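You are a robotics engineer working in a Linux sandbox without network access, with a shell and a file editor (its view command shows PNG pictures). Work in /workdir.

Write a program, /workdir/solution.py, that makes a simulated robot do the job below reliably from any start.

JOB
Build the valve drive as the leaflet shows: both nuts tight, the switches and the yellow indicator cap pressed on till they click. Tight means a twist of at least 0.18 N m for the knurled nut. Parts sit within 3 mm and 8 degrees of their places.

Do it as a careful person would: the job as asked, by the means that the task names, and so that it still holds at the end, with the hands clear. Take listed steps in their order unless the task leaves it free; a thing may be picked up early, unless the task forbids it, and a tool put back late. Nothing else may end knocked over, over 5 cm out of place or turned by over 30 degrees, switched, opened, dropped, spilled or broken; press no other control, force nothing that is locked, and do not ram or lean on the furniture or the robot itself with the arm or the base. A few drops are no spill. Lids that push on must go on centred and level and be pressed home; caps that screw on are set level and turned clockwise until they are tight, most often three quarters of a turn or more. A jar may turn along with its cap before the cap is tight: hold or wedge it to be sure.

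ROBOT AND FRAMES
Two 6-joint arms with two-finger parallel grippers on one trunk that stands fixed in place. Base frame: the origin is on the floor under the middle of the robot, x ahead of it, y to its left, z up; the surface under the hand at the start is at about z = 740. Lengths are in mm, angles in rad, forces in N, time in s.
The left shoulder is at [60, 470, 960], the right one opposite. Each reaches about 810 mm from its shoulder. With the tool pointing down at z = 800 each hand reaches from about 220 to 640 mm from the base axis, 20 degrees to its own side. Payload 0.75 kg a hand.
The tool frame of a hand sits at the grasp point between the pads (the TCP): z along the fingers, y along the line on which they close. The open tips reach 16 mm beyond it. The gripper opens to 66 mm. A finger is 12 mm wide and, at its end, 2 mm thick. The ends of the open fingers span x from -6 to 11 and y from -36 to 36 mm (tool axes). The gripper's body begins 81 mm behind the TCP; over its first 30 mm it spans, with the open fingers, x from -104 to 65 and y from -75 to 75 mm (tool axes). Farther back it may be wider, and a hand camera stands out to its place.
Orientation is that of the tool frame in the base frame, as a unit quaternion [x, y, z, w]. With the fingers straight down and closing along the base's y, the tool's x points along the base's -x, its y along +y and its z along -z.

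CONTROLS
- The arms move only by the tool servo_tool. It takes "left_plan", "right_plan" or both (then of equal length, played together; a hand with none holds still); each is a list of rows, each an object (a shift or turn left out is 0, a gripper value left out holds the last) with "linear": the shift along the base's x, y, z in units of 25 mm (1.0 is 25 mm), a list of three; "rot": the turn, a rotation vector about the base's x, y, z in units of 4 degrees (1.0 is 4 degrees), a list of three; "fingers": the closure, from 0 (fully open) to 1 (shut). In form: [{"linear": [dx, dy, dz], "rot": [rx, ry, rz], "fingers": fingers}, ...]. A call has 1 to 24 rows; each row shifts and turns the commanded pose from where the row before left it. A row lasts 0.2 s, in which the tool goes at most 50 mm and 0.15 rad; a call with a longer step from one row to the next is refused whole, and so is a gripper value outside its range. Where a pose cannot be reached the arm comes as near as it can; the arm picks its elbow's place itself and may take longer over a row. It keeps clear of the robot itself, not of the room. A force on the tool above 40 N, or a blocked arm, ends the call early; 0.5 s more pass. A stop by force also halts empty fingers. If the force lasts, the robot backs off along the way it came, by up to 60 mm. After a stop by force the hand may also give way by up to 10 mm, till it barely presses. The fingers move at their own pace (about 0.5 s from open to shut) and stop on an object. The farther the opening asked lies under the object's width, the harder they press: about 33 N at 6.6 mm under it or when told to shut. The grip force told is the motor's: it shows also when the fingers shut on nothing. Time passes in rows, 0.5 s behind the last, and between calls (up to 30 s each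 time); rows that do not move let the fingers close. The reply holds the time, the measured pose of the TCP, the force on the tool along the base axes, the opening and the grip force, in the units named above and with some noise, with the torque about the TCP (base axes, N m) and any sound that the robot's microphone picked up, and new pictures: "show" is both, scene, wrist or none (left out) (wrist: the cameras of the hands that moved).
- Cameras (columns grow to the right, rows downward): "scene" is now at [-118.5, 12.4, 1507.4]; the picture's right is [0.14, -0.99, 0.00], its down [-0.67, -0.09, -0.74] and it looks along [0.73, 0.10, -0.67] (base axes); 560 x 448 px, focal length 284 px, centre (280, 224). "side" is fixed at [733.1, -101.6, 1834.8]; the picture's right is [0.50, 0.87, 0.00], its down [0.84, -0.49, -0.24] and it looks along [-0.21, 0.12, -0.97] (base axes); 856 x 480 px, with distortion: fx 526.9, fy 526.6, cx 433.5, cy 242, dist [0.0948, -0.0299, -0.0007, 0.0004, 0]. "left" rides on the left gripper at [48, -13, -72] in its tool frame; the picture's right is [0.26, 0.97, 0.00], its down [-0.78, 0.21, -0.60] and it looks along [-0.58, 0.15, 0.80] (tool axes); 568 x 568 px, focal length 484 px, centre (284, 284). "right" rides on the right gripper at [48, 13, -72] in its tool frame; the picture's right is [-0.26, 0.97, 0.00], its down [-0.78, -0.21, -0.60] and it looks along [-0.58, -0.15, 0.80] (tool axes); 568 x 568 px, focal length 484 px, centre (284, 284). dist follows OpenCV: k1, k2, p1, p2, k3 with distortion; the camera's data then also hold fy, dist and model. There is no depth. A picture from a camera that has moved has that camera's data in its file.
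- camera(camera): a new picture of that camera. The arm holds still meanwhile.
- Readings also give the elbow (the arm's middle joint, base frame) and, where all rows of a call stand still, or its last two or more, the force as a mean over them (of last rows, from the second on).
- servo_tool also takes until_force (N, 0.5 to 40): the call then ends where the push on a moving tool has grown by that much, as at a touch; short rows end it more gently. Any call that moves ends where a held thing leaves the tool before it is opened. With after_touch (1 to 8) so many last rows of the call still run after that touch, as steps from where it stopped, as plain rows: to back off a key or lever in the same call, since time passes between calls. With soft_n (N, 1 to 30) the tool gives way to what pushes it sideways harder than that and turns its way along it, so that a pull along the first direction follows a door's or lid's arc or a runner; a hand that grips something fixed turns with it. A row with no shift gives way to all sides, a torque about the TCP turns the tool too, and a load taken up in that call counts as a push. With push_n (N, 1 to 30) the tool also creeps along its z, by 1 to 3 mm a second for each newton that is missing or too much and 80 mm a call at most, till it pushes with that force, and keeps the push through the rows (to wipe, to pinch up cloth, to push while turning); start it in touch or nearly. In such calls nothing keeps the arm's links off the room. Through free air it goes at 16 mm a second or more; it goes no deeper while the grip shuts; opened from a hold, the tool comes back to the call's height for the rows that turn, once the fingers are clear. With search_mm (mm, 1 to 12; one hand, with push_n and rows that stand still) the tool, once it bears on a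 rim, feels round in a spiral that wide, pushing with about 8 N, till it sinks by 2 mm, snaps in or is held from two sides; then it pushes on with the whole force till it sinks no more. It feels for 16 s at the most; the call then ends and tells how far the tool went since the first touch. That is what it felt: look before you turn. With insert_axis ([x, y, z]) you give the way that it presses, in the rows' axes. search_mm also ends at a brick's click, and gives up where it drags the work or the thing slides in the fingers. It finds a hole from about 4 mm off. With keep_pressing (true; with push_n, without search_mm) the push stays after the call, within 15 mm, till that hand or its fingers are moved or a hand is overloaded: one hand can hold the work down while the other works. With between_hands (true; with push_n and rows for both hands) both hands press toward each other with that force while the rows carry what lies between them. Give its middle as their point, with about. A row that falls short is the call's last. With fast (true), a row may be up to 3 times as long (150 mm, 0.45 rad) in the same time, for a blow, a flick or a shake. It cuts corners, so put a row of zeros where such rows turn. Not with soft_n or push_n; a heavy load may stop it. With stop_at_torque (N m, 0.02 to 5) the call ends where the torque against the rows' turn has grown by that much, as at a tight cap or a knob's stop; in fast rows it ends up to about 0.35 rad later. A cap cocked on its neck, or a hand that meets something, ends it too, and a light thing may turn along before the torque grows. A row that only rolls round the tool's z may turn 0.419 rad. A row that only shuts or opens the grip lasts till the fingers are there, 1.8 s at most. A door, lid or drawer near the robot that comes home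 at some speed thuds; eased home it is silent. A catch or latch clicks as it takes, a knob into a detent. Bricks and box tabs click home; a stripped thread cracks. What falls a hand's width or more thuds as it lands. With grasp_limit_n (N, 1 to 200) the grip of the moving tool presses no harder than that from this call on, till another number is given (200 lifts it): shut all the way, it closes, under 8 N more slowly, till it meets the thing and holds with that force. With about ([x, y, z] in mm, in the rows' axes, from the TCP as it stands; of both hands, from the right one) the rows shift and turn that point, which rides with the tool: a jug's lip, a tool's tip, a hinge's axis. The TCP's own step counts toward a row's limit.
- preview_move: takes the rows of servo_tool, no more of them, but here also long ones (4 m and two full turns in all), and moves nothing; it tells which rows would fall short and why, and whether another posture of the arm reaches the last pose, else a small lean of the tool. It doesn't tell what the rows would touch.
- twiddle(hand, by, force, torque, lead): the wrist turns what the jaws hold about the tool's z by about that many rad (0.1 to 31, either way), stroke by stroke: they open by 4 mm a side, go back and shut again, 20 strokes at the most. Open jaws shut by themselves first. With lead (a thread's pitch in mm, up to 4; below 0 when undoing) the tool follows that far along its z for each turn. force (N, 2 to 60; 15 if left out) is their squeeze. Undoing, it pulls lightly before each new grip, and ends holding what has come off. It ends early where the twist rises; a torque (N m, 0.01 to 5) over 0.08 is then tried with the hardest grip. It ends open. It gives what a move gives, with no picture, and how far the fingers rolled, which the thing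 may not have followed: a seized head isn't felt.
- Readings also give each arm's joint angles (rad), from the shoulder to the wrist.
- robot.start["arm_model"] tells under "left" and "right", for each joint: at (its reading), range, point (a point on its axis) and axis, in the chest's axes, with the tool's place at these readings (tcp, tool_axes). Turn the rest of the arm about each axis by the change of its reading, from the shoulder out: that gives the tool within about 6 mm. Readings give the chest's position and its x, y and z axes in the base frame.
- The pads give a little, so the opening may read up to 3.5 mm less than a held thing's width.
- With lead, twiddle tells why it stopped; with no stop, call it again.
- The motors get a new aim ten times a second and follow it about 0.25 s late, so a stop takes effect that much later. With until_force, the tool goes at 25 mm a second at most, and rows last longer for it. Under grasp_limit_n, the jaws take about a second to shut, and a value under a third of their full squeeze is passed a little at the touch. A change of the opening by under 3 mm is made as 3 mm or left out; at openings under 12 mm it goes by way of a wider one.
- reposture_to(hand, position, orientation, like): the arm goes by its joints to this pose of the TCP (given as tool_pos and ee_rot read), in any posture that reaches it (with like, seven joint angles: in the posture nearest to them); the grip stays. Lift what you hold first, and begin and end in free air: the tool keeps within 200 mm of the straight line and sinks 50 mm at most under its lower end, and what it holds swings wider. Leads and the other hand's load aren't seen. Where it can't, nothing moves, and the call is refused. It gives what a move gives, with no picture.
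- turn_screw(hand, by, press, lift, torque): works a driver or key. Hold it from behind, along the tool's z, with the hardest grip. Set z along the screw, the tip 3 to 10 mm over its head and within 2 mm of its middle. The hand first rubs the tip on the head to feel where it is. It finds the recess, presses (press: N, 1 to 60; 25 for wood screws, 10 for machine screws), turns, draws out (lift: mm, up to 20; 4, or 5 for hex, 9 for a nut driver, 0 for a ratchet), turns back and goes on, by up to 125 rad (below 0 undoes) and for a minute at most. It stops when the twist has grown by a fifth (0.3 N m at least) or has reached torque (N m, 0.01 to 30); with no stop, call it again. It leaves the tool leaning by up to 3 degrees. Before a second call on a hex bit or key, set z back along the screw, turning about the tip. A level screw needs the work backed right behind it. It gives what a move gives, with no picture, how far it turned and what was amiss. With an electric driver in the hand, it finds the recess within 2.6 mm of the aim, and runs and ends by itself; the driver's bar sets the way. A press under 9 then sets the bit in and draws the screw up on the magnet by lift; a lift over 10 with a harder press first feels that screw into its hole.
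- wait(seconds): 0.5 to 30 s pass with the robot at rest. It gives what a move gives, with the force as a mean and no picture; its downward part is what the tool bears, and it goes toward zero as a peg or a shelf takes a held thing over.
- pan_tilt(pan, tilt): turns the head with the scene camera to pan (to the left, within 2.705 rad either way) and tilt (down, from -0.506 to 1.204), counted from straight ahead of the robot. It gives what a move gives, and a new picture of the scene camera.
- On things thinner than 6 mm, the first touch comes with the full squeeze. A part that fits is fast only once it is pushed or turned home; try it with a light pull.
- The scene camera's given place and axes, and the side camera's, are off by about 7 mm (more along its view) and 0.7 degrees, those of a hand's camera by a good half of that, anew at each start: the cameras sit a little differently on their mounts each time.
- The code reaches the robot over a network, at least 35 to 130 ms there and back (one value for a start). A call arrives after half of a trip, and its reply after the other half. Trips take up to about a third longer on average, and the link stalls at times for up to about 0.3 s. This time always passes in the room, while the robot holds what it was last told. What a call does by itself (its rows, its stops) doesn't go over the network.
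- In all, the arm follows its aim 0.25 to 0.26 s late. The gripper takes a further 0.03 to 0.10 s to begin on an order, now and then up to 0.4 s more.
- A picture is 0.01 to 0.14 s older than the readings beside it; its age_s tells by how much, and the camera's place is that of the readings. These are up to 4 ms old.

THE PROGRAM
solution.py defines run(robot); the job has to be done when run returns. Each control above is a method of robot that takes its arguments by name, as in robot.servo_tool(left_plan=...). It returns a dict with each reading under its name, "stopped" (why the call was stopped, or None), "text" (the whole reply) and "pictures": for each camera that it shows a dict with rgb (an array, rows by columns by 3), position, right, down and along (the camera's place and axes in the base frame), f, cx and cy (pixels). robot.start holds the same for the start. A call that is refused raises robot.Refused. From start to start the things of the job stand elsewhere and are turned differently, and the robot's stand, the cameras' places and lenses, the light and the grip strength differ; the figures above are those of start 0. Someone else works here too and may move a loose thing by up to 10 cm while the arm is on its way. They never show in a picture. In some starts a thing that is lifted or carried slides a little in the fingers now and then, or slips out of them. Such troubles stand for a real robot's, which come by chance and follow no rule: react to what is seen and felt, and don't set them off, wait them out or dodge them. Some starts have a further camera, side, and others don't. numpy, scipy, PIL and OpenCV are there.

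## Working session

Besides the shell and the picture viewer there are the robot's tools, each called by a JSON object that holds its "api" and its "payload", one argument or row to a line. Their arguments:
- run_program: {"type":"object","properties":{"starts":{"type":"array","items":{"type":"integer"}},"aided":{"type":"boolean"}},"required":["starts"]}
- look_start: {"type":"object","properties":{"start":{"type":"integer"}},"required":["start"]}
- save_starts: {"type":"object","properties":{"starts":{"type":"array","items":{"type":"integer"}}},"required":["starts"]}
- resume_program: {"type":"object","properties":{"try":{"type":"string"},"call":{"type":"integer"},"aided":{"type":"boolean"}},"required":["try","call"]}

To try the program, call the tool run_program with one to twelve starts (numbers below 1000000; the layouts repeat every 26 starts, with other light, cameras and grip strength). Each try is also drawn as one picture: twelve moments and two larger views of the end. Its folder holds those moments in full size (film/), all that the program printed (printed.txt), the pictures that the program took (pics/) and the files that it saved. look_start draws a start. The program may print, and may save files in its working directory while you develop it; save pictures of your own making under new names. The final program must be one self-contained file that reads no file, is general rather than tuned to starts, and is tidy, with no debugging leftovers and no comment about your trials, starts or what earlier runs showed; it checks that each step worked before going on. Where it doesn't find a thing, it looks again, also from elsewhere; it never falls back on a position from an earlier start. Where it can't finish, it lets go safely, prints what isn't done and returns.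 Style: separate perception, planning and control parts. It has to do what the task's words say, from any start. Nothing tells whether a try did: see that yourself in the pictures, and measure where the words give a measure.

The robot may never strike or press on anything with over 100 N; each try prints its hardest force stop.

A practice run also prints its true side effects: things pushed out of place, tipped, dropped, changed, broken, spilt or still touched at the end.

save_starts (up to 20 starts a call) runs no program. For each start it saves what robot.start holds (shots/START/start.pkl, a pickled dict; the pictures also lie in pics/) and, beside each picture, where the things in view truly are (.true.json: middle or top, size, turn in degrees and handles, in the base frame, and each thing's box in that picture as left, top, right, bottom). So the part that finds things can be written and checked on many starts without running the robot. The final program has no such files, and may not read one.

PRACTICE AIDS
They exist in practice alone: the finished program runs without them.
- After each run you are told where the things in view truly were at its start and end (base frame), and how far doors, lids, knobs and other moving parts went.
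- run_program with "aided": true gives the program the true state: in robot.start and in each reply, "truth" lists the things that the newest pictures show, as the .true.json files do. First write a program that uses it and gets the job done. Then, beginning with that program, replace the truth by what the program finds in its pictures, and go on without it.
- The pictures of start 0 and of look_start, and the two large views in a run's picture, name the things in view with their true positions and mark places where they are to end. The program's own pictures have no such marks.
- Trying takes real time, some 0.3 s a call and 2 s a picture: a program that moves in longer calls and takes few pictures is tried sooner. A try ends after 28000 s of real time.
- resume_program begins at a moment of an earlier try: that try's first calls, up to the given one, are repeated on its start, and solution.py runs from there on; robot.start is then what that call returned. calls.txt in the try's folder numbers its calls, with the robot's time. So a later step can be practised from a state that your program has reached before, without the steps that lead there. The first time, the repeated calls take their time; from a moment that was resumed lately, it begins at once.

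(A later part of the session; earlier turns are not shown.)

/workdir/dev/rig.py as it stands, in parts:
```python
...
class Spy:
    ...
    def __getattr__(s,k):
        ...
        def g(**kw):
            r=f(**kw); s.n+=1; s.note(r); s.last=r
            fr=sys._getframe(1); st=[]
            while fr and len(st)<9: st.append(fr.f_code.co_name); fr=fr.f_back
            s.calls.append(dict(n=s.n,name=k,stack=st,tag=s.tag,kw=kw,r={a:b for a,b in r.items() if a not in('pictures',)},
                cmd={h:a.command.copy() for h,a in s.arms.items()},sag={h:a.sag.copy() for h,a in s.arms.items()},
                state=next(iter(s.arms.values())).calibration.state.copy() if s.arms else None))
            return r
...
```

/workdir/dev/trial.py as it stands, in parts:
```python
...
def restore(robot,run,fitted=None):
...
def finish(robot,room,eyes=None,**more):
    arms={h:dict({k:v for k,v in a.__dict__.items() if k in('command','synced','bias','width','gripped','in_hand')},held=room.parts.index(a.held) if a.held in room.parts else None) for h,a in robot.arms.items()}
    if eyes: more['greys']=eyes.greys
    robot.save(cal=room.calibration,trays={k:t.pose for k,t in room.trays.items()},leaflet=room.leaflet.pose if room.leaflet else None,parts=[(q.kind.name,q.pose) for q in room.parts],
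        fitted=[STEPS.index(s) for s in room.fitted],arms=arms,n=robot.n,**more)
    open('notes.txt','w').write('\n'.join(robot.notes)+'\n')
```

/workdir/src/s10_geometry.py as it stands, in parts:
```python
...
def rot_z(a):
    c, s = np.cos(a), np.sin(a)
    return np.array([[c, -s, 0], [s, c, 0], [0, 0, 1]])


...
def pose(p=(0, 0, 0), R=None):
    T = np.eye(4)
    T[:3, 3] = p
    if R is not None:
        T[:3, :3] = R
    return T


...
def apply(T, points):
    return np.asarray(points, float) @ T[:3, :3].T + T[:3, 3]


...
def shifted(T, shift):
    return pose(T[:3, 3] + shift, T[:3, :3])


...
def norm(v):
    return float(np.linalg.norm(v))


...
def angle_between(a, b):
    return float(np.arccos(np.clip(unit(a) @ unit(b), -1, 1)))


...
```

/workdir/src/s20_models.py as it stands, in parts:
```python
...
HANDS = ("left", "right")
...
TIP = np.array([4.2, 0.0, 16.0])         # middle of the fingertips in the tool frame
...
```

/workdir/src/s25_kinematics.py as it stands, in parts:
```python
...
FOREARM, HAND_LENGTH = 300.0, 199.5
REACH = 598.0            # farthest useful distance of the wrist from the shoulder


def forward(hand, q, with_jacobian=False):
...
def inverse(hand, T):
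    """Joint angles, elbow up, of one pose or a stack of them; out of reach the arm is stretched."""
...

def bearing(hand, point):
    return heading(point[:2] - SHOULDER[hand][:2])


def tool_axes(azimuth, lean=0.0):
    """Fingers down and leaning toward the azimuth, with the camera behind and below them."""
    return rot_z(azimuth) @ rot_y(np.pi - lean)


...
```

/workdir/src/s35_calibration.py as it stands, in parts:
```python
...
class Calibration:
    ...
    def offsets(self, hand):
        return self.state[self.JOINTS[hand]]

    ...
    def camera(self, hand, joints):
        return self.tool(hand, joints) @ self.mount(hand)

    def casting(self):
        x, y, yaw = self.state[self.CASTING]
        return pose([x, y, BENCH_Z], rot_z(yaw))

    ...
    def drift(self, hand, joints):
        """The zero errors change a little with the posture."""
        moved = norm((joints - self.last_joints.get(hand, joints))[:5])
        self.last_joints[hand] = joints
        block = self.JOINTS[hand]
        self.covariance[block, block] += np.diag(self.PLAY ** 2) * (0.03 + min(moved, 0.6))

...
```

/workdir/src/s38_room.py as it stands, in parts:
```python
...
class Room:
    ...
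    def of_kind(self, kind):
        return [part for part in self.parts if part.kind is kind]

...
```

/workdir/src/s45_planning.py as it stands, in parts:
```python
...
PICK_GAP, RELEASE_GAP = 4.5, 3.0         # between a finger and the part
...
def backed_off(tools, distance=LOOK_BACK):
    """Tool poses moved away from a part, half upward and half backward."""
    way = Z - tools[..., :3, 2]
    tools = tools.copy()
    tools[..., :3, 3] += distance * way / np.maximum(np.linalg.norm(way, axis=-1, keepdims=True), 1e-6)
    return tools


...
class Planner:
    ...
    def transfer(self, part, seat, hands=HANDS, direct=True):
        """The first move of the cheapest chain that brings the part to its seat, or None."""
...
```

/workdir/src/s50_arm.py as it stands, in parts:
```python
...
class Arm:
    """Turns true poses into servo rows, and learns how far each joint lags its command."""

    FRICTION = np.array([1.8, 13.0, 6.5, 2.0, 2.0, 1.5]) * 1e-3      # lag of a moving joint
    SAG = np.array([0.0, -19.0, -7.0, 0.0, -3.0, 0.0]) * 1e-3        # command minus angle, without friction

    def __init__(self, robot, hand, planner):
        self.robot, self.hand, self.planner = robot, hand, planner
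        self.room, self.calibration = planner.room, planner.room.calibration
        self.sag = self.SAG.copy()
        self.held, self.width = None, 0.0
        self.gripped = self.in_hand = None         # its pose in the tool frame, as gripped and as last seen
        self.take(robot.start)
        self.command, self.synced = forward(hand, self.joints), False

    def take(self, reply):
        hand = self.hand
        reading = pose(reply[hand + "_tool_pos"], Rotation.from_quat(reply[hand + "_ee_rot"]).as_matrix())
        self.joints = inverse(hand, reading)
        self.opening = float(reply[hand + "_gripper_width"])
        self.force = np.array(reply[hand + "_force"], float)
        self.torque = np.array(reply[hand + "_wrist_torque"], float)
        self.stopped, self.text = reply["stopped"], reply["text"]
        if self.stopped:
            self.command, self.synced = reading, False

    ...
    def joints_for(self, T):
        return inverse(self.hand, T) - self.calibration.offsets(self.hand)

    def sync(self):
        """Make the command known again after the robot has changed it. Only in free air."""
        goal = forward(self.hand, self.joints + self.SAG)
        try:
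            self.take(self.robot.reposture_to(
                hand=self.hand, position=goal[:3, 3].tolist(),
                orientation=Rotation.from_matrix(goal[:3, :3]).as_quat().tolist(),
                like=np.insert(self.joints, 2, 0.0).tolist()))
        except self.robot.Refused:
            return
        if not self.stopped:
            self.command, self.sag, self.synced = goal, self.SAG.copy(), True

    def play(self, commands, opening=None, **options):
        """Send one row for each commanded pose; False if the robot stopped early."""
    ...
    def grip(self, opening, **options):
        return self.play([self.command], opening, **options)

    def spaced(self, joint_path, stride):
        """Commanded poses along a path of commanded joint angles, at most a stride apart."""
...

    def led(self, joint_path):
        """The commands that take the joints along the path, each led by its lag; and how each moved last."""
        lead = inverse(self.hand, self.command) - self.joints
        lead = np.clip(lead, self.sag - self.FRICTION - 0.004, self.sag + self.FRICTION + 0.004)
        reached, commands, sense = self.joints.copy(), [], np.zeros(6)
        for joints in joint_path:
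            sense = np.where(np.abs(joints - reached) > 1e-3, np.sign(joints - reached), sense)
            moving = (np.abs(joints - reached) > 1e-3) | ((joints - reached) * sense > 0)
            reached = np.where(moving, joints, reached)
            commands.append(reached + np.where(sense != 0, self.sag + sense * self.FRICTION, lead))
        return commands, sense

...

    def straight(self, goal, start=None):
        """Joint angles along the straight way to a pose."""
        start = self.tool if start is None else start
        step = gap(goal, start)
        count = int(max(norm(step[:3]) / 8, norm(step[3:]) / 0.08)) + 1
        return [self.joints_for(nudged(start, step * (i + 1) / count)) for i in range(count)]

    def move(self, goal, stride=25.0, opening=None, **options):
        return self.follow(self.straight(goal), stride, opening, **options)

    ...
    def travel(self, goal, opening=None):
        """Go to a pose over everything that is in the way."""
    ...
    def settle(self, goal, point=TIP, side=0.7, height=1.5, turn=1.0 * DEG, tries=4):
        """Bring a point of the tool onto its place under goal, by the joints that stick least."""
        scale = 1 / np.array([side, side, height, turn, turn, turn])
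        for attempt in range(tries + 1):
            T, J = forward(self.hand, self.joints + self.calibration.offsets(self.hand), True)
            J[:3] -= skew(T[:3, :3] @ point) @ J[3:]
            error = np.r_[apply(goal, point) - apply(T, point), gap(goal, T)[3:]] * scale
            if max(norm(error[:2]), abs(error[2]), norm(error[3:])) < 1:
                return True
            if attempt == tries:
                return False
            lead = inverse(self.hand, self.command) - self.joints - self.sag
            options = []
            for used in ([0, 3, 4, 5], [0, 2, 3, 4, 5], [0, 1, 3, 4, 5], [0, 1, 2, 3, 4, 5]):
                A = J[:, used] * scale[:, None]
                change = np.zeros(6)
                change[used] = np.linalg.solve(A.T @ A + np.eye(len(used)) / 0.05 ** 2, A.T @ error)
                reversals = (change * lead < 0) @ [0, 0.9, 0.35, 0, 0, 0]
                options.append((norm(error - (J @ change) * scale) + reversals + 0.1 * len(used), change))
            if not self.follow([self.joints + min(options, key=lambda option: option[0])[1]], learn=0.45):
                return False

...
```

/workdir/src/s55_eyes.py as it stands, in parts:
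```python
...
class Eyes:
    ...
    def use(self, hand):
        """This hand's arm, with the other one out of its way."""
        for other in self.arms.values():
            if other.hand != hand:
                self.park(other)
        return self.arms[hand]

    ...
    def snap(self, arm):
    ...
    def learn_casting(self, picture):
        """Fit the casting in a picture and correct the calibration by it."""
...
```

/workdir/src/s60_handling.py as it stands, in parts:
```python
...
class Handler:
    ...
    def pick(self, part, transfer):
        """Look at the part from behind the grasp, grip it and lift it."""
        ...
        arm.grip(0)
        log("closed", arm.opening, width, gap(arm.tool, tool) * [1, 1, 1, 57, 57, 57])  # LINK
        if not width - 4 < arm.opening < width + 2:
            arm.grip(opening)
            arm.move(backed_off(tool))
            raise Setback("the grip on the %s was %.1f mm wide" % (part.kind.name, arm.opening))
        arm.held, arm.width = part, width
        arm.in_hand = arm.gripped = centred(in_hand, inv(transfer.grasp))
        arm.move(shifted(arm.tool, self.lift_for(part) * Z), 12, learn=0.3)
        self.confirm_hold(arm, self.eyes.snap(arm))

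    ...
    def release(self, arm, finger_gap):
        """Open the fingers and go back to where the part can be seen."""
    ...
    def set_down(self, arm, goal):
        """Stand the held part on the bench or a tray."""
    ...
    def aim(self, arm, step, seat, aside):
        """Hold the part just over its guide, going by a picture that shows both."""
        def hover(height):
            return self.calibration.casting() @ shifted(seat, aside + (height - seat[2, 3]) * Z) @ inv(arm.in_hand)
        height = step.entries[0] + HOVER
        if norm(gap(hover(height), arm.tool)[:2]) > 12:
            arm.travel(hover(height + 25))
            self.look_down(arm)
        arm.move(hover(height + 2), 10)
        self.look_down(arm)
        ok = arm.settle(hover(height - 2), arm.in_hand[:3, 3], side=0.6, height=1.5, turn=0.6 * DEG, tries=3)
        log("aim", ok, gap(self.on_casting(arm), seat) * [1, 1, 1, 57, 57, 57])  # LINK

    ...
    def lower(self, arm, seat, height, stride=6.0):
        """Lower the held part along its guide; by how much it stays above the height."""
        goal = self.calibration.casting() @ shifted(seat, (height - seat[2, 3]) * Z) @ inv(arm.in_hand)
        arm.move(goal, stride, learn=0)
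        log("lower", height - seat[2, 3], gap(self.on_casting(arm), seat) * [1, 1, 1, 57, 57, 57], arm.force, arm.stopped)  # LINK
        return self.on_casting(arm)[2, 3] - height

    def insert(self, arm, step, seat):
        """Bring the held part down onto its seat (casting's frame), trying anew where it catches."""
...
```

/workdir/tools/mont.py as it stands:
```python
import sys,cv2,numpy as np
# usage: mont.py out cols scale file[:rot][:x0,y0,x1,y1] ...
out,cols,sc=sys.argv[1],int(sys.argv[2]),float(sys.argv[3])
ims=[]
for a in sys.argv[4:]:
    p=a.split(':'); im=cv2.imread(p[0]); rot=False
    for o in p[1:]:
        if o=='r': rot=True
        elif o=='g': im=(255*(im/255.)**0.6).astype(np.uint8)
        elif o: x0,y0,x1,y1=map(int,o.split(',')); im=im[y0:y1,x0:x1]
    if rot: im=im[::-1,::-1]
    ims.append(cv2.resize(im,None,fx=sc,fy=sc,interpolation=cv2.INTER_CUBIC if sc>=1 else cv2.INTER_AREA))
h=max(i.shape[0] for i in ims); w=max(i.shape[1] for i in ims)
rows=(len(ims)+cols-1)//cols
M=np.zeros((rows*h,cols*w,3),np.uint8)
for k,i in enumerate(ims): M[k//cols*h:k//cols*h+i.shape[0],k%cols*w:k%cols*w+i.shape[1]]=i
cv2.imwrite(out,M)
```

View /tmp/m.png

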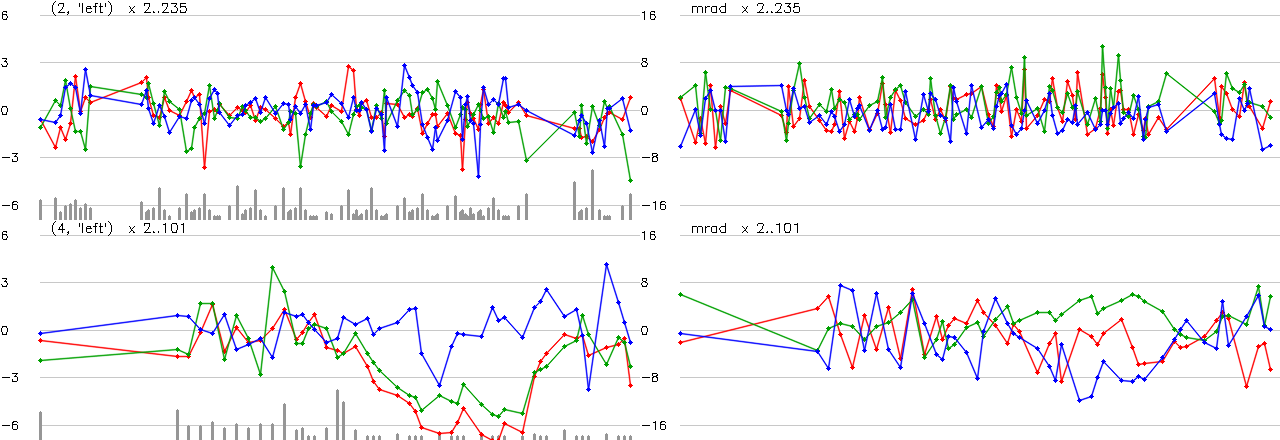

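```bash
cd /workdir
python3 - <<'E'
s=open('/workdir/src/s25_kinematics.py').read()
s=s.replace('''REACH = 598.0            # farthest useful distance of the wrist from the shoulder
''','''REACH = 598.0            # farthest useful distance of the wrist from the shoulder
STIFFNESS = np.array([72.0, 280.0, 240.0, 46.0, 95.0, 13.0]) * 1e3      # N mm / rad
''')
s=s.replace('''def bearing(hand, point):''','''def lag_of(q):
    """How far each joint's command has to lead it: for its sag, and either way for its friction."""
    upper, fore, hand = np.sin(np.cumsum(q[[1, 2, 4]]))
    sag = [0, -10.8 - 12.3 * upper - 4.6 * fore - 10.9 * hand, -0.8 - 1.1 * upper - 6 * fore + 9.5 * hand,
           0, 0.3 + 1.2 * hand, 0]
    friction = [0.5 + 3.3 * abs(upper), 9 + 10.5 * abs(upper), 6.9, 3.9, 2.6, 2.7]
    return np.array(sag) * 1e-3, np.array(friction) * 1e-3


def bearing(hand, point):''')
open('/workdir/src/s25_kinematics.py','w').write(s)
s=open('/workdir/src/s50_arm.py').read()
s=s.replace('''    FRICTION = np.array([1.8, 13.0, 6.5, 2.0, 2.0, 1.5]) * 1e-3      # lag of a moving joint
    SAG = np.array([0.0, -19.0, -7.0, 0.0, -3.0, 0.0]) * 1e-3        # command minus angle, without friction

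''','')
s=s.replace("        self.sag = self.SAG.copy()\n","        self.bias = np.zeros((2, 6))               # what lag_of misses, for falling and for rising angles\n")
s=s.replace("goal = forward(self.hand, self.joints + self.SAG)","goal = forward(self.hand, self.joints + self.lead(self.joints, 0))")
s=s.replace("self.command, self.sag, self.synced = goal, self.SAG.copy(), True","self.command, self.synced = goal, True")
a=s.index("    def led(self"); b=s.index("    def straight(")
s=s[:a]+'''    def lead(self, joints, sense):
        """Command minus angle of joints that are moving in this sense (-1 to 1)."""
        sag, friction = lag_of(joints)
        return sag + self.bias.mean(0) + sense * (friction + (self.bias[1] - self.bias[0]) / 2)

    def leaning(self):
        """In which sense the command is now drawing each joint, as a share of its friction."""
        sag, friction = lag_of(self.joints)
        return (inverse(self.hand, self.command) - self.joints - sag - self.bias.mean(0)) / friction

    def led(self, joint_path):
        """The commands that take the joints along the path, each led by its lag; and how each moved last."""
        resting = np.clip(self.leaning(), -0.8, 0.8)
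        reached, commands, sense = self.joints.copy(), [], np.zeros(6)
        for joints in joint_path:
            sense = np.where(np.abs(joints - reached) > 1e-3, np.sign(joints - reached), sense)
            moving = (np.abs(joints - reached) > 1e-3) | ((joints - reached) * sense > 0)
            reached = np.where(moving, joints, reached)
            commands.append(reached + self.lead(reached, np.where(sense != 0, sense, resting)))
        return commands, sense

    def deflection(self, joints, force, point, torque=np.zeros(3)):
        """The joints' give when a point of the tool exerts this force and torque (N mm)."""
        T, J = forward(self.hand, joints + self.calibration.offsets(self.hand), True)
        return J.T @ np.r_[force, np.cross(T[:3, :3] @ point, force) + torque] / STIFFNESS

    def follow(self, joint_path, stride=45.0, opening=None, learn=0.3, **options):
        """Move through joint angles, learning the lag from the error at the end (in free air only)."""
        before = self.joints
        commands, sense = self.led(joint_path)
        commands = self.spaced(commands, stride)
        last = gap(commands[-1], ([self.command] + commands)[-2])
        rest = int(np.searchsorted([5, 14, 25], max(norm(last[:3]), 200 * norm(last[3:]))))
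        if not self.play(commands + commands[-1:] * rest, opening, **options):
            return False
        short = sense * (joint_path[-1] - self.joints) > 0
        slid = short | (sense * (self.joints - before) > 2e-3) | ((sense != 0) & (len(joint_path) > 1))
        surprise = inverse(self.hand, self.command) - self.joints - self.lead(self.joints, sense)
        shares = 0.65 + 0.35 * np.outer([-1, 1], sense)
        self.bias = 0.98 * self.bias + learn * shares * np.clip(surprise * slid, -0.008, 0.008)
        return True

    def push(self, force, point, at=None, rows=3, torque=np.zeros(3), **options):
        """Press a point of the tool against what it touches (at this tool pose), with a force in the room's axes."""
        joints = self.joints if at is None else self.joints_for(at)
        give = self.deflection(joints, force, point, torque)
        goal = joints + give + self.lead(joints, np.clip(give / lag_of(joints)[1] * 3, -1, 1))
        commands = np.linspace(inverse(self.hand, self.command), goal, rows + 1)[1:]
        commands = [forward(self.hand, q) for q in commands]
        return self.play(commands + commands[-1:], **options)

'''+s[b:]
s=s.replace("            lead = inverse(self.hand, self.command) - self.joints - self.sag\n","            lead = self.leaning()\n").replace("learn=0.45","learn=0.3")
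open('/workdir/src/s50_arm.py','w').write(s)
s=open('/workdir/dev/rig.py').read()
s=s.replace("sag={h:a.sag.copy()","sag={h:a.bias.copy()")
open('/workdir/dev/rig.py','w').write(s)
s=open('/workdir/src/s60_handling.py').read()
s=s.replace("side=0.6, height=1.5, turn=0.6 * DEG, tries=3)","side=0.9, height=2.5, turn=0.9 * DEG, tries=3)").replace("hover(height - 2), arm","hover(height), arm").replace("hover(height + 2), 10","hover(height + 1), 10")
open('/workdir/src/s60_handling.py','w').write(s)
E
cat > solution.py <<'E'
import sys; sys.path.insert(0,'/workdir/dev')
from trial import *
def run(robot):
    robot,room,planner,arms,eyes,log=restore(robot,'014_start2',range(8)); H=Handler(eyes); cal=room.calibration
    S=[1,1,1,57,57,57]
    def truth(name):
        robot.camera(camera='scene'); log('truth',[(t['centre'],t['yaw'],t['foot_top_z']) for t in robot.truth[name]])
    try:
        step=STEPS[9]
        for attempt in range(3):
            part=room.of_kind(step.kind)[-1] if attempt==0 else part
            tr=planner.transfer(part,cal.casting()@step.seat,hands=HANDS); seat=inv(cal.casting())@tr.goal
            log('==',step.kind.name,tr.hand,tr.seated,'lean %.0f'%(angle_between((tr.goal@tr.grasp)[:3,2],-Z)/DEG),tr.grasp[:3,3])
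            H.pick(part,tr); arm=arms[tr.hand]
            if not tr.seated: H.set_down(arm,tr.goal); continue
            break
        H.aim(arm,step,seat,0*X)
        for h in (93,90,87): 
            if H.lower(arm,seat,h,3)>3: break
        H.release(arm,RELEASE_GAP); eyes.snap(arm); truth('knurled nut')
        arm=eyes.use('left'); P=apply(cal.casting(),[96,0,99])
        R=tool_axes(bearing('left',P)); T=pose(P-R@TIP*[0,0,1],R)
        arm.travel(backed_off(T),40); eyes.learn_casting(eyes.snap(arm)); truth('knurled nut')
    except Exception: print(traceback.format_exc()[-700:])
    finish(robot,room,eyes)
E
```

```text
(no output)
```

{"api": "resume_program", "payload": {
  "try": "014_start2",
  "call": 235,
  "aided": true
}}

```text
start 2: the program ran to its end; ended at 347 s after 27 calls; force stops 0; side effects: none; picture: runs/016_start2/film.png
truly, at the start (base frame, mm): valve drive casting middle [416.0, 132.0, 788.0], turned 42.0 degrees; drive motor middle [431.0, 496.0, 759.0], turned -103.0 degrees; small gear middle [382.0, 415.0, 752.0], turned -26.0 degrees; medium gear middle [353.0, 349.0, 752.0], turned 23.0 degrees; large gear middle [433.0, 554.0, 747.0], turned -72.0 degrees; output wheel middle [305.0, 552.0, 774.0], turned 162.0 degrees; top plate middle [524.0, -161.0, 757.0], turned 158.0 degrees; spacer sleeve middle [438.0, 302.0, 771.0], turned 4.0 degrees; switch cam middle [421.0, -110.0, 749.0], turned -76.0 degrees; spacer sleeve middle [426.0, 379.0, 771.0], turned 27.0 degrees; switch cam middle [437.0, -59.0, 749.0], turned -174.0 degrees; knurled nut middle [473.0, -303.0, 747.0], turned -129.0 degrees; limit switch middle [345.0, -177.0, 754.0], turned -90.0 degrees; knurled nut middle [333.0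, -134.0, 752.0], turned -163.0 degrees; limit switch middle [384.0, -144.0, 751.0], turned 80.0 degrees; indicator cap middle [392.0, -296.0, 747.0], turned 116.0 degrees
truly, at the end (base frame, mm): valve drive casting middle [416.0, 132.0, 788.0], turned 42.0 degrees; output wheel middle [450.0, 163.0, 817.0], turned -167.0 degrees; top plate middle [416.0, 131.0, 822.0], turned 42.0 degrees; switch cam middle [421.0, -110.0, 749.0], turned -76.0 degrees; switch cam middle [437.0, -59.0, 749.0], turned -174.0 degrees; knurled nut middle [473.0, -303.0, 747.0], turned -129.0 degrees; limit switch middle [345.0, -177.0, 754.0], turned -90.0 degrees; knurled nut middle [487.0, 196.0, 835.0], turned 89.0 degrees; limit switch middle [384.0, -144.0, 751.0], turned 80.0 degrees; indicator cap middle [392.0, -296.0, 747.0], turned 116.0 degrees; valve drive leaflet middle [721.0, 163.0, 873.0], turned -93.0 degrees; gear tray middle [415.0, 410.0, 750.0], turned -90.0 degrees; drive fittings tray middle [415.0, -150.0, 747.0], turned -90.0 degrees
```

```bash
cd /workdir && cut -c1-190 runs/016_start2/notes.txt; cat runs/016_start2/printed.txt; tail -3 runs/016_start2/calls.txt; ls runs/016_start2/pics | tail -12
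```

```text
235 309s == nut left True lean 28 [-9.7  5.6 21.5]
238 317s look [ 3.   1.  -2.1 -0.4  0.  -0. ] 0.94
241 321s at grasp [-0.3 -1.1  0.8 -0.1  0.   0.1]
242 322s closed 24.70 26 [ 0.  -1.1  0.8 -0.1 -0.1 -0. ]
244 324s in hand [ 0.2 -0.   0.1 -0.4 -0.7 -0.3] 24.70
247 333s in hand [ 0.1 -0.   0.4 -0.3 -0.3 -0.2] 24.70
247 333s casting True [ 0.4  0.9  0.1  0.1  0.  -0.1]
249 335s in hand [ 0.1 -0.   0.4 -0.2 -0.3 -0.2] 24.70
249 335s casting True [ 0.   0.1  0.1 -0.   0.  -0. ]
252 337s aim False [ 0.3 -1.4 18.6 -0.3 -0.2  0.1]
253 339s lower 12.20 [ 0.7 -0.7 13.1 -0.4 -0.3  0.3] [ 3.4 -0.7  6. ] None
254 340s lower 9.20 [ 0.8 -0.6 13.1 -0.4 -0.3  0.3] [-4.7  3.   6.1] None
259 343s truth [([473.0, -303.0, 747.0], -129.0, [740.0, 754.0]), ([487.0, 196.0, 835.0], 89.0, [828.0, 842.0])]
262 347s truth [([473.0, -303.0, 747.0], -129.0, [740.0, 754.0]), ([487.0, 196.0, 835.0], 89.0, [828.0, 842.0])]
260 346.7 s servo_tool
261 346.8 s camera
262 347.1 s camera
285_left.json
285_left.png
287_left.json
287_left.png
297_left.json
297_left.png
298_scene.json
298_scene.png
300_left.json
300_left.png
301_scene.json
301_scene.png
```

```bash
cd /workdir && python3 tools/mont.py /tmp/m.png 3 0.8 runs/016_start2/pics/287_left.png:g runs/016_start2/pics/297_left.png:g runs/016_start2/pics/300_left.png:g
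```

```text
(no output)
```

View /tmp/m.png

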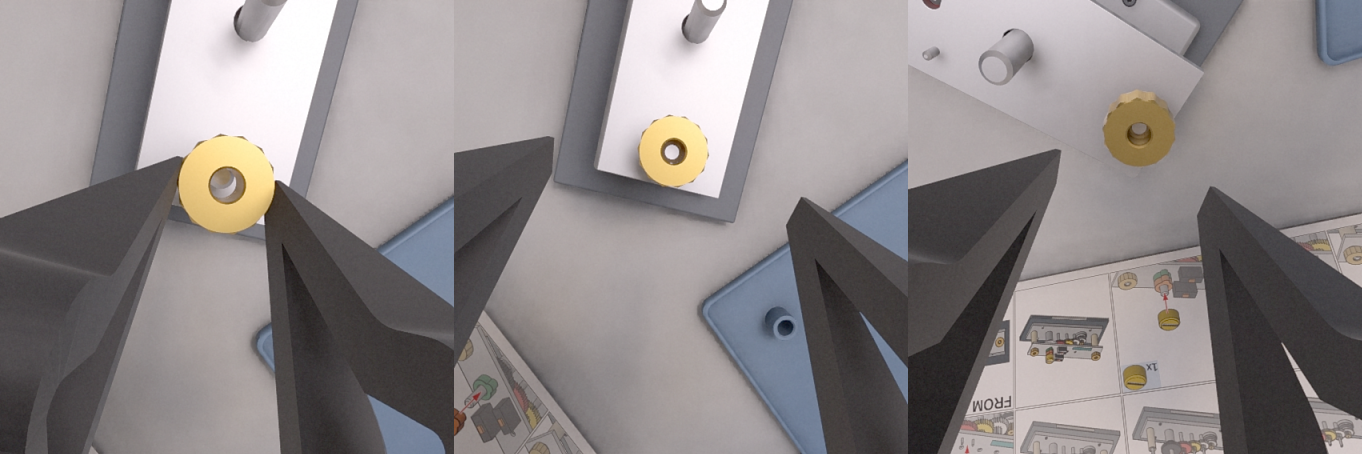

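```bash
cd /workdir && cat > solution.py <<'E'
import sys; sys.path.insert(0,'/workdir/dev')
from trial import *
def run(robot):
    robot,room,planner,arms,eyes,log=restore(robot,'016_start2',range(8)); H=Handler(eyes); cal=room.calibration
    S=[1,1,1,57,57,57]; arm=arms['left']
    def truth(name):
        robot.camera(camera='left'); log('truth',[(t['centre'],t['yaw'],t['foot_top_z']) for t in robot.now if t['name']==name])
    try:
        P=apply(cal.casting(),[96,0,93]); R=tool_axes(bearing('left',P)); T=pose(P-R@TIP*[0,0,1],R)
        arm.move(T,10,opening=36); arm.settle(T); log(gap(arm.tool,T)*S)
        for k in range(8):
            r=robot.twiddle(hand='left',by=3.14,force=15,torque=0.25,lead=2.0); arm.take(r)
            log(k,gap(arm.tool,T)*S,arm.opening,arm.torque*10,[l for l in r['text'].split('\n') if not l.startswith(('left_','right_','chest','head','time'))],[k for k in r if not k.startswith(('left','right'))] if k==0 else '')
            truth('knurled nut')
            if 'tight' in r['text'] or r['stopped']: break
    except Exception: print(traceback.format_exc()[-700:])
    finish(robot,room,eyes)
E
```

```text
(no output)
```

{"api": "resume_program", "payload": {
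  "try": "016_start2",
  "call": 262,
  "aided": true
}}

```text
start 2: the program ran to its end; ended at 523 s after 8 calls; force stops 0; side effects: none; picture: runs/017_start2/film.png
truly, at the start (base frame, mm): valve drive casting middle [416.0, 132.0, 788.0], turned 42.0 degrees; drive motor middle [431.0, 496.0, 759.0], turned -103.0 degrees; small gear middle [382.0, 415.0, 752.0], turned -26.0 degrees; medium gear middle [353.0, 349.0, 752.0], turned 23.0 degrees; large gear middle [433.0, 554.0, 747.0], turned -72.0 degrees; output wheel middle [305.0, 552.0, 774.0], turned 162.0 degrees; top plate middle [524.0, -161.0, 757.0], turned 158.0 degrees; spacer sleeve middle [438.0, 302.0, 771.0], turned 4.0 degrees; switch cam middle [421.0, -110.0, 749.0], turned -76.0 degrees; spacer sleeve middle [426.0, 379.0, 771.0], turned 27.0 degrees; switch cam middle [437.0, -59.0, 749.0], turned -174.0 degrees; knurled nut middle [473.0, -303.0, 747.0], turned -129.0 degrees; limit switch middle [345.0, -177.0, 754.0], turned -90.0 degrees; knurled nut middle [333.0, -134.0, 752.0], turned -163.0 degrees; limit switch middle [384.0, -144.0, 751.0], turned 80.0 degrees; indicator cap middle [392.0, -296.0, 747.0], turned 116.0 degrees
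truly, at the end (base frame, mm): valve drive casting middle [415.0, 133.0, 788.0], turned 43.0 degrees; output wheel middle [449.0, 165.0, 817.0], turned -167.0 degrees; top plate middle [415.0, 132.0, 822.0], turned 42.0 degrees; spacer sleeve middle [486.0, 197.0, 790.0], turned 47.0 degrees; switch cam middle [421.0, -110.0, 749.0], turned -76.0 degrees; switch cam middle [437.0, -59.0, 749.0], turned -174.0 degrees; knurled nut middle [473.0, -303.0, 747.0], turned -129.0 degrees; limit switch middle [345.0, -177.0, 754.0], turned -90.0 degrees; knurled nut middle [486.0, 198.0, 834.0], turned 78.0 degrees; limit switch middle [384.0, -144.0, 751.0], turned 80.0 degrees; indicator cap middle [392.0, -296.0, 747.0], turned 116.0 degrees; valve drive leaflet middle [721.0, 163.0, 873.0], turned -93.0 degrees; gear tray middle [415.0, 410.0, 750.0], turned -90.0 degrees; drive fittings tray middle [415.0, -150.0, 747.0], turned -90.0 degrees
```

```bash
cd /workdir && cut -c1-600 runs/017_start2/notes.txt; cat runs/017_start2/printed.txt
```

```text
264 350s [-0.5 -0.1  1.5 -0.  -0.2 -0.2]
265 422s 0 [   1.7    2.6   -7.3    0.2    0.5 -135.4] 65.70 [ 1.7  1.3 -0.1] ['fingers rolled: 3.142', 'strokes: 4'] ['stopped', 'text', 'time_s', 'chest position', 'chest axes', 'head pan, tilt', 'fingers rolled', 'strokes', 'truth', 'pictures']
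266 422s truth [([473.0, -303.0, 747.0], -129.0, [740.0, 754.0]), ([486.0, 198.0, 835.0], -102.0, [828.0, 842.0])]
267 468s 1 [  -0.6    2.7   -6.4    0.5    0.9 -134.2] 57.40 [-1.3 -0.3  0.4] ['fingers rolled: 3.142', 'strokes: 5'] 
268 468s truth [([473.0, -303.0, 747.0], -129.0, [740.0, 754.0]), ([486.0, 198.0, 834.0], 78.0, [827.0, 841.0])]
269 523s 2 [   0.4    2.3  -15.9    0.9    2.  -105.1] 66.10 [ 0.2 -1.1 -0.8] ['fingers rolled: 0.506', 'strokes: 2', 'stopped: the twist at the wrist rose to the torque asked for'] 
270 523s truth [([473.0, -303.0, 747.0], -129.0, [740.0, 754.0]), ([486.0, 198.0, 834.0], 78.0, [827.0, 841.0])]
```

```bash
cd /workdir
cat > solution.py <<'E'
import sys; sys.path.insert(0,'/workdir/dev')
from trial import *
def run(robot):
    robot,room,planner,arms,eyes,log=restore(robot,'016_start2',range(8)); H=Handler(eyes); cal=room.calibration
    S=[1,1,1,57,57,57]; arm=arms['left']
    def truth(name):
        robot.camera(camera='left'); L=[t for t in robot.now if t['name']==name and t['centre'][2]>800]; log('truth',[(t['centre'],t['yaw'],t['foot_top_z']) for t in L]); return L[0]
    def state(tag): log(tag,'open',arm.opening,'grip',robot.last.get('left_gripper_force'),'lead',(inverse('left',arm.command)-arm.joints-arm.lead(arm.joints,0))*1e3,'F',arm.force,'M',arm.torque*10,apply(inv(cal.casting())@arm.tool,TIP),arm.stopped,[k+str(v) for k,v in robot.last.items() if 'sound' in k or 'hear' in k])
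    try:
        foot=88
        def at(a,z):
            P=apply(cal.casting(),[96,0,z+4.5]); R=rot_z(-a)@tool_axes(bearing('left',P)); return pose(P-R@TIP,R)
        A=2.3
        arm.move(shifted(at(0,foot),25*Z),10,opening=33)
        arm.follow([arm.joints_for(shifted(at(a,foot),25*Z)) for a in np.linspace(0,-A,12)]); arm.move(at(-A,foot),10); 
        for k in range(10):
            arm.settle(at(-A,foot),side=1.2,height=1.5,turn=1.2*DEG,tries=1)
            arm.grip(23.8); state('shut')
            arm.follow([arm.joints_for(at(a,max(foot-1.2*(a+A)/6.28,81))) for a in np.linspace(-A,A,30)],learn=0); state('turned')
            twist=(inverse('left',arm.command)-arm.joints)[5]
            arm.grip(33); t=truth('knurled nut'); foot=t['foot_top_z'][0]-740
            if abs(twist)>.012 and foot<83: break
            arm.follow([arm.joints_for(at(a,foot)) for a in np.linspace(A,-A,30)])
    except Exception: print(traceback.format_exc()[-700:])
    finish(robot,room,eyes)
E
```

```text
(no output)
```

{"api": "resume_program", "payload": {
  "try": "016_start2",
  "call": 262,
  "aided": true
}}

```text
start 2: the program ran to its end; ended at 552 s after 83 calls; force stops 0; side effects: none; picture: runs/018_start2/film.png
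truly, at the start (base frame, mm): valve drive casting middle [416.0, 132.0, 788.0], turned 42.0 degrees; drive motor middle [431.0, 496.0, 759.0], turned -103.0 degrees; small gear middle [382.0, 415.0, 752.0], turned -26.0 degrees; medium gear middle [353.0, 349.0, 752.0], turned 23.0 degrees; large gear middle [433.0, 554.0, 747.0], turned -72.0 degrees; output wheel middle [305.0, 552.0, 774.0], turned 162.0 degrees; top plate middle [524.0, -161.0, 757.0], turned 158.0 degrees; spacer sleeve middle [438.0, 302.0, 771.0], turned 4.0 degrees; switch cam middle [421.0, -110.0, 749.0], turned -76.0 degrees; spacer sleeve middle [426.0, 379.0, 771.0], turned 27.0 degrees; switch cam middle [437.0, -59.0, 749.0], turned -174.0 degrees; knurled nut middle [473.0, -303.0, 747.0], turned -129.0 degrees; limit switch middle [345.0, -177.0, 754.0], turned -90.0 degrees; knurled nut middle [333.0, -134.0, 752.0], turned -163.0 degrees; limit switch middle [384.0, -144.0, 751.0], turned 80.0 degrees; indicator cap middle [392.0, -296.0, 747.0], turned 116.0 degrees
truly, at the end (base frame, mm): valve drive casting middle [415.0, 132.0, 788.0], turned 42.0 degrees; output wheel middle [450.0, 163.0, 817.0], turned -167.0 degrees; top plate middle [415.0, 131.0, 822.0], turned 42.0 degrees; spacer sleeve middle [486.0, 196.0, 790.0], turned 47.0 degrees; switch cam middle [421.0, -110.0, 749.0], turned -76.0 degrees; switch cam middle [437.0, -59.0, 749.0], turned -174.0 degrees; knurled nut middle [473.0, -303.0, 747.0], turned -129.0 degrees; limit switch middle [345.0, -177.0, 754.0], turned -90.0 degrees; knurled nut middle [486.0, 197.0, 831.0], turned -96.0 degrees; limit switch middle [384.0, -144.0, 751.0], turned 80.0 degrees; indicator cap middle [392.0, -296.0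, 747.0], turned 116.0 degrees; valve drive leaflet middle [721.0, 163.0, 873.0], turned -93.0 degrees; gear tray middle [415.0, 410.0, 750.0], turned -90.0 degrees; drive fittings tray middle [415.0, -150.0, 747.0], turned -90.0 degrees
```

```bash
cd /workdir && cut -c1-220 runs/018_start2/notes.txt; cat runs/018_start2/printed.txt
```

```text
267 357s shut open 25.50 grip 5.20 lead [-0.9 14.2  2.3  4.4  6.8 -3.2] F [ 1.  -0.3  2.9] M [0.6 1.4 0.2] [96.6 -0.5 91.9] None []
269 365s turned open 25.50 grip 5.20 lead [  1.2 -17.4   7.8   5.1  -5.4 -13.1] F [11.8 -7.4 -6.2] M [1.  1.7 0.9] [98.1  0.6 91.2] None []
271 366s truth [([486.0, 197.0, 835.0], -173.0, [828.0, 842.0])]
275 376s shut open 25.50 grip 6.80 lead [  2.  -10.9  10.5   3.2  -7.5  -0.7] F [ 9.7 -5.  -0.4] M [ 0.8  1.7 -0.1] [96.3 -0.7 94.4] None []
277 384s turned open 25.50 grip 7.20 lead [  0.3 -12.9   7.7   7.8  -6.  -11. ] F [11.3 -7.2  0.4] M [ 2.2  1.4 -0.1] [98.3  0.3 93.1] None []
279 385s truth [([486.0, 197.0, 834.0], -72.0, [827.0, 841.0])]
283 396s shut open 25.10 grip 5.20 lead [ -2.1 -10.9   3.8   1.    1.4  -5.5] F [ 7.2 -4.2 -0.2] M [0.  0.6 0.4] [96.7 -0.2 91.4] None []
284 398s turned open 23.90 grip 2.00 lead [ 1.6 19.4  9.3 -0.6 -4.9  1.4] F [ 0.   1.1 -1. ] M [-1.7 -1.2  0. ] [97.6  0.9 91.3] stopped in row 6 (left hand): the held thing left the tool; the commanded pose is now the m
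286 398s truth [([486.0, 197.0, 834.0], -100.0, [827.0, 841.0])]
291 415s shut open 23.90 grip 0.90 lead [ -8.3  -2.2  18.3  12.2 -14.   -8.7] F [10.5 -7.9 -2.9] M [ 1.4  1.4 -0.1] [95.5 -2.6 98.9] None []
293 423s turned open 22.80 grip 0.10 lead [ -6.1 -24.9  64.    6.7 -69.  -10. ] F [10.7 -7.6 -1.2] M [0.5 2.1 0.5] [ 95.5  -3.5 100.7] None []
295 424s truth [([486.0, 197.0, 833.0], -125.0, [826.0, 840.0])]
299 434s shut open 25.10 grip 4.60 lead [ -6.8  -2.   17.3  15.  -14.8  -8. ] F [ 9.  -7.1 -0.4] M [0.7 2.4 0. ] [96.2 -1.1 95. ] None []
300 437s turned open 24.30 grip 1.90 lead [ 3.  17.1  3.1 -6.5  1.5  4.1] F [ 4.5 -2.9  1. ] M [ 1.7  0.8 -0.5] [95.3  1.  97.5] stopped in row 9 (left hand): the held thing left the tool; the commanded pose is now the m
302 438s truth [([486.0, 197.0, 833.0], -170.0, [826.0, 840.0])]
307 454s shut open 25.50 grip 8.90 lead [ -7.2  -9.2  23.3  16.  -21.  -25.8] F [ 6.2 -4.3 -0.4] M [ 0.1  0.1 -0.1] [95.4 -1.8 94.9] None []
308 459s turned open 23.20 grip 29.20 lead [ 5.9 17.   0.3 -9.4  4.5  7. ] F [ 3.9 -3.3  1.5] M [ 2.6  0.7 -0.2] [97.4  0.3 95.5] stopped in row 20 (left hand): the held thing left the tool; the commanded pose is now the
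310 460s truth [([486.0, 197.0, 833.0], 66.0, [826.0, 840.0])]
315 474s shut open 24.70 grip 4.10 lead [  4.1 -16.   39.8   4.  -54.3  -5. ] F [-2.3  1.8 -1.1] M [-1.7 -1.5 -0.1] [97.1  1.  97.6] None []
316 476s turned open 23.20 grip 29.80 lead [  5.3  19.1  -2.4 -11.    7.5   8.7] F [-1.9  1.3  0.9] M [-2.  -1.4 -0.6] [96.3  0.3 97.6] stopped in row 5 (left hand): the held thing left the tool; the commanded pose is no
318 477s truth [([486.0, 197.0, 833.0], 40.0, [826.0, 840.0])]
323 495s shut open 25.10 grip 6.60 lead [-1.6 -3.4 11.3  3.7 -4.8 -7.1] F [ 5.9 -4.1 -0.1] M [-0.2 -0.7 -0.1] [96.3 -0.7 92.2] None []
324 499s turned open 23.20 grip 29.30 lead [  6.   17.9  -2.9 -10.8   7.3   9.7] F [ 4.3 -3.1  2.7] M [ 2.5  0.5 -0.1] [97.2  0.9 94.3] stopped in row 17 (left hand): the held thing left the tool; the commanded pose is n
326 500s truth [([486.0, 197.0, 832.0], -94.0, [825.0, 839.0])]
331 515s shut open 24.70 grip 6.50 lead [ -1.5 -15.9  34.7   8.9 -44.4  -7. ] F [ 4.2 -1.6 -1.2] M [0.5 1.7 0.5] [97.1  0.7 95. ] None []
332 518s turned open 23.20 grip 29.40 lead [  7.1  20.2  -5.9 -13.4  10.   10.2] F [-2.2  1.  -1. ] M [-1.  -0.6 -0.2] [98.3  0.1 94.7] stopped in row 12 (left hand): the held thing left the tool; the commanded pose is n
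334 519s truth [([486.0, 197.0, 832.0], 163.0, [825.0, 839.0])]
339 535s shut open 23.20 grip 30.40 lead [  8.2  19.5  -8.5 -15.8  12.7  11.9] F [ 0.6  0.  -3.1] M [-0.7  0.5  0.3] [96.8  0.1 92.7] stopped in row 1 (left hand): the held thing left the tool; the commanded pose is now 
341 543s turned open 23.20 grip 30.40 lead [  0.9 -14.1  27.2   9.1 -30.4 -20.5] F [10.3 -6.9 -0.6] M [2.6 2.7 1.1] [98.3  0.7 92. ] None []
343 544s truth [([486.0, 197.0, 831.0], -96.0, [824.0, 838.0])]
```

```bash
cd /workdir
python3 - <<'E'
s=open('/workdir/src/s50_arm.py').read()
s=s.replace("            self.command, self.synced = reading, False","            self.command, self.synced = forward(hand, self.joints + self.lead(self.joints, 0)), False")
open('/workdir/src/s50_arm.py','w').write(s)
E
cat > solution.py <<'E'
import sys; sys.path.insert(0,'/workdir/dev')
from trial import *
def run(robot):
    robot,room,planner,arms,eyes,log=restore(robot,'018_start2',range(8)); H=Handler(eyes); cal=room.calibration
    S=[1,1,1,57,57,57]; arm=arms['left']
    def truth(name):
        robot.camera(camera='left'); L=[t for t in robot.now if t['name']==name and t['centre'][2]>800]; log('truth',[(t['centre'],t['yaw'],t['foot_top_z']) for t in L]); return L[0]
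    def state(tag): log(tag,arm.opening,'lead',(inverse('left',arm.command)-arm.joints-lag_of(arm.joints)[0])*1e3,'q6 %.1f'%(arm.joints[5]/DEG),'F',arm.force,'M',arm.torque*10,apply(inv(cal.casting())@arm.tool,TIP),(arm.stopped or '')[:60],[l for l in arm.text.split('\n') if not l.startswith(('left_','right_','chest','head','time'))])
    try:
        foot=84
        def at(a,z):
            P=apply(cal.casting(),[96,0,z+4.5]); R=rot_z(-a)@tool_axes(bearing('left',P)); return pose(P-R@TIP,R)
        A=2.3; arm.bias*=0
        arm.move(shifted(arm.tool,25*Z),10,learn=0); arm.sync(); eyes.learn_casting(eyes.snap(arm))
        arm.follow([arm.joints_for(shifted(at(a,foot),25*Z)) for a in np.linspace(A,-A,12)]); arm.move(at(-A,foot),10); 
        tight=0
        for k in range(7):
            arm.settle(at(-A,foot),side=1.2,height=1.5,turn=1.2*DEG,tries=1)
            arm.grip(0); state('shut'); a=-A
            while a<A:
                d=.77 if foot>82 and not tight else .4 if not tight else .06
                arm.follow([arm.joints_for(at(b,foot)) for b in np.linspace(a,a+d,6)],learn=0); a+=d; arm.play([arm.command]*2); state('%.0f'%(a/DEG)); foot=max(foot-1.25*d/6.28,80.8)
                twist=-(inverse('left',arm.command)-arm.joints)[5]
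                if twist>.022 or tight: tight+=1
                if tight>22 or arm.stopped: break
            arm.grip(33); t=truth('knurled nut')
            if tight>22 or arm.stopped: break
            arm.follow([arm.joints_for(at(b,foot)) for b in np.linspace(a,-A,30)])
    except Exception: print(traceback.format_exc()[-700:])
    finish(robot,room,eyes)
E
```

```text
(no output)
```

{"api": "resume_program", "payload": {
  "try": "018_start2",
  "call": 343,
  "aided": true
}}

```text
start 2: the program ran to its end; ended at 716 s after 125 calls; force stops 0; side effects: vd nut1 is still touched; picture: runs/019_start2/film.png
truly, at the start (base frame, mm): valve drive casting middle [416.0, 132.0, 788.0], turned 42.0 degrees; drive motor middle [431.0, 496.0, 759.0], turned -103.0 degrees; small gear middle [382.0, 415.0, 752.0], turned -26.0 degrees; medium gear middle [353.0, 349.0, 752.0], turned 23.0 degrees; large gear middle [433.0, 554.0, 747.0], turned -72.0 degrees; output wheel middle [305.0, 552.0, 774.0], turned 162.0 degrees; top plate middle [524.0, -161.0, 757.0], turned 158.0 degrees; spacer sleeve middle [438.0, 302.0, 771.0], turned 4.0 degrees; switch cam middle [421.0, -110.0, 749.0], turned -76.0 degrees; spacer sleeve middle [426.0, 379.0, 771.0], turned 27.0 degrees; switch cam middle [437.0, -59.0, 749.0], turned -174.0 degrees; knurled nut middle [473.0, -303.0, 747.0], turned -129.0 degrees; limit switch middle [345.0, -177.0, 754.0], turned -90.0 degrees; knurled nut middle [333.0, -134.0, 752.0], turned -163.0 degrees; limit switch middle [384.0, -144.0, 751.0], turned 80.0 degrees; indicator cap middle [392.0, -296.0, 747.0], turned 116.0 degrees
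truly, at the end (base frame, mm): valve drive casting middle [416.0, 132.0, 788.0], turned 42.0 degrees; output wheel middle [451.0, 163.0, 817.0], turned -167.0 degrees; top plate middle [416.0, 131.0, 822.0], turned 41.0 degrees; switch cam middle [421.0, -110.0, 749.0], turned -76.0 degrees; switch cam middle [437.0, -59.0, 749.0], turned -174.0 degrees; knurled nut middle [473.0, -303.0, 747.0], turned -129.0 degrees; limit switch middle [345.0, -177.0, 754.0], turned -90.0 degrees; knurled nut middle [488.0, 196.0, 828.0], turned 58.0 degrees; limit switch middle [384.0, -144.0, 751.0], turned 80.0 degrees; indicator cap middle [392.0, -296.0, 747.0], turned 116.0 degrees; valve drive leaflet middle [721.0, 163.0, 873.0], turned -93.0 degrees; gear tray middle [415.0, 410.0, 750.0], turned -90.0 degrees; drive fittings tray middle [415.0, -150.0, 747.0], turned -90.0 degrees
```

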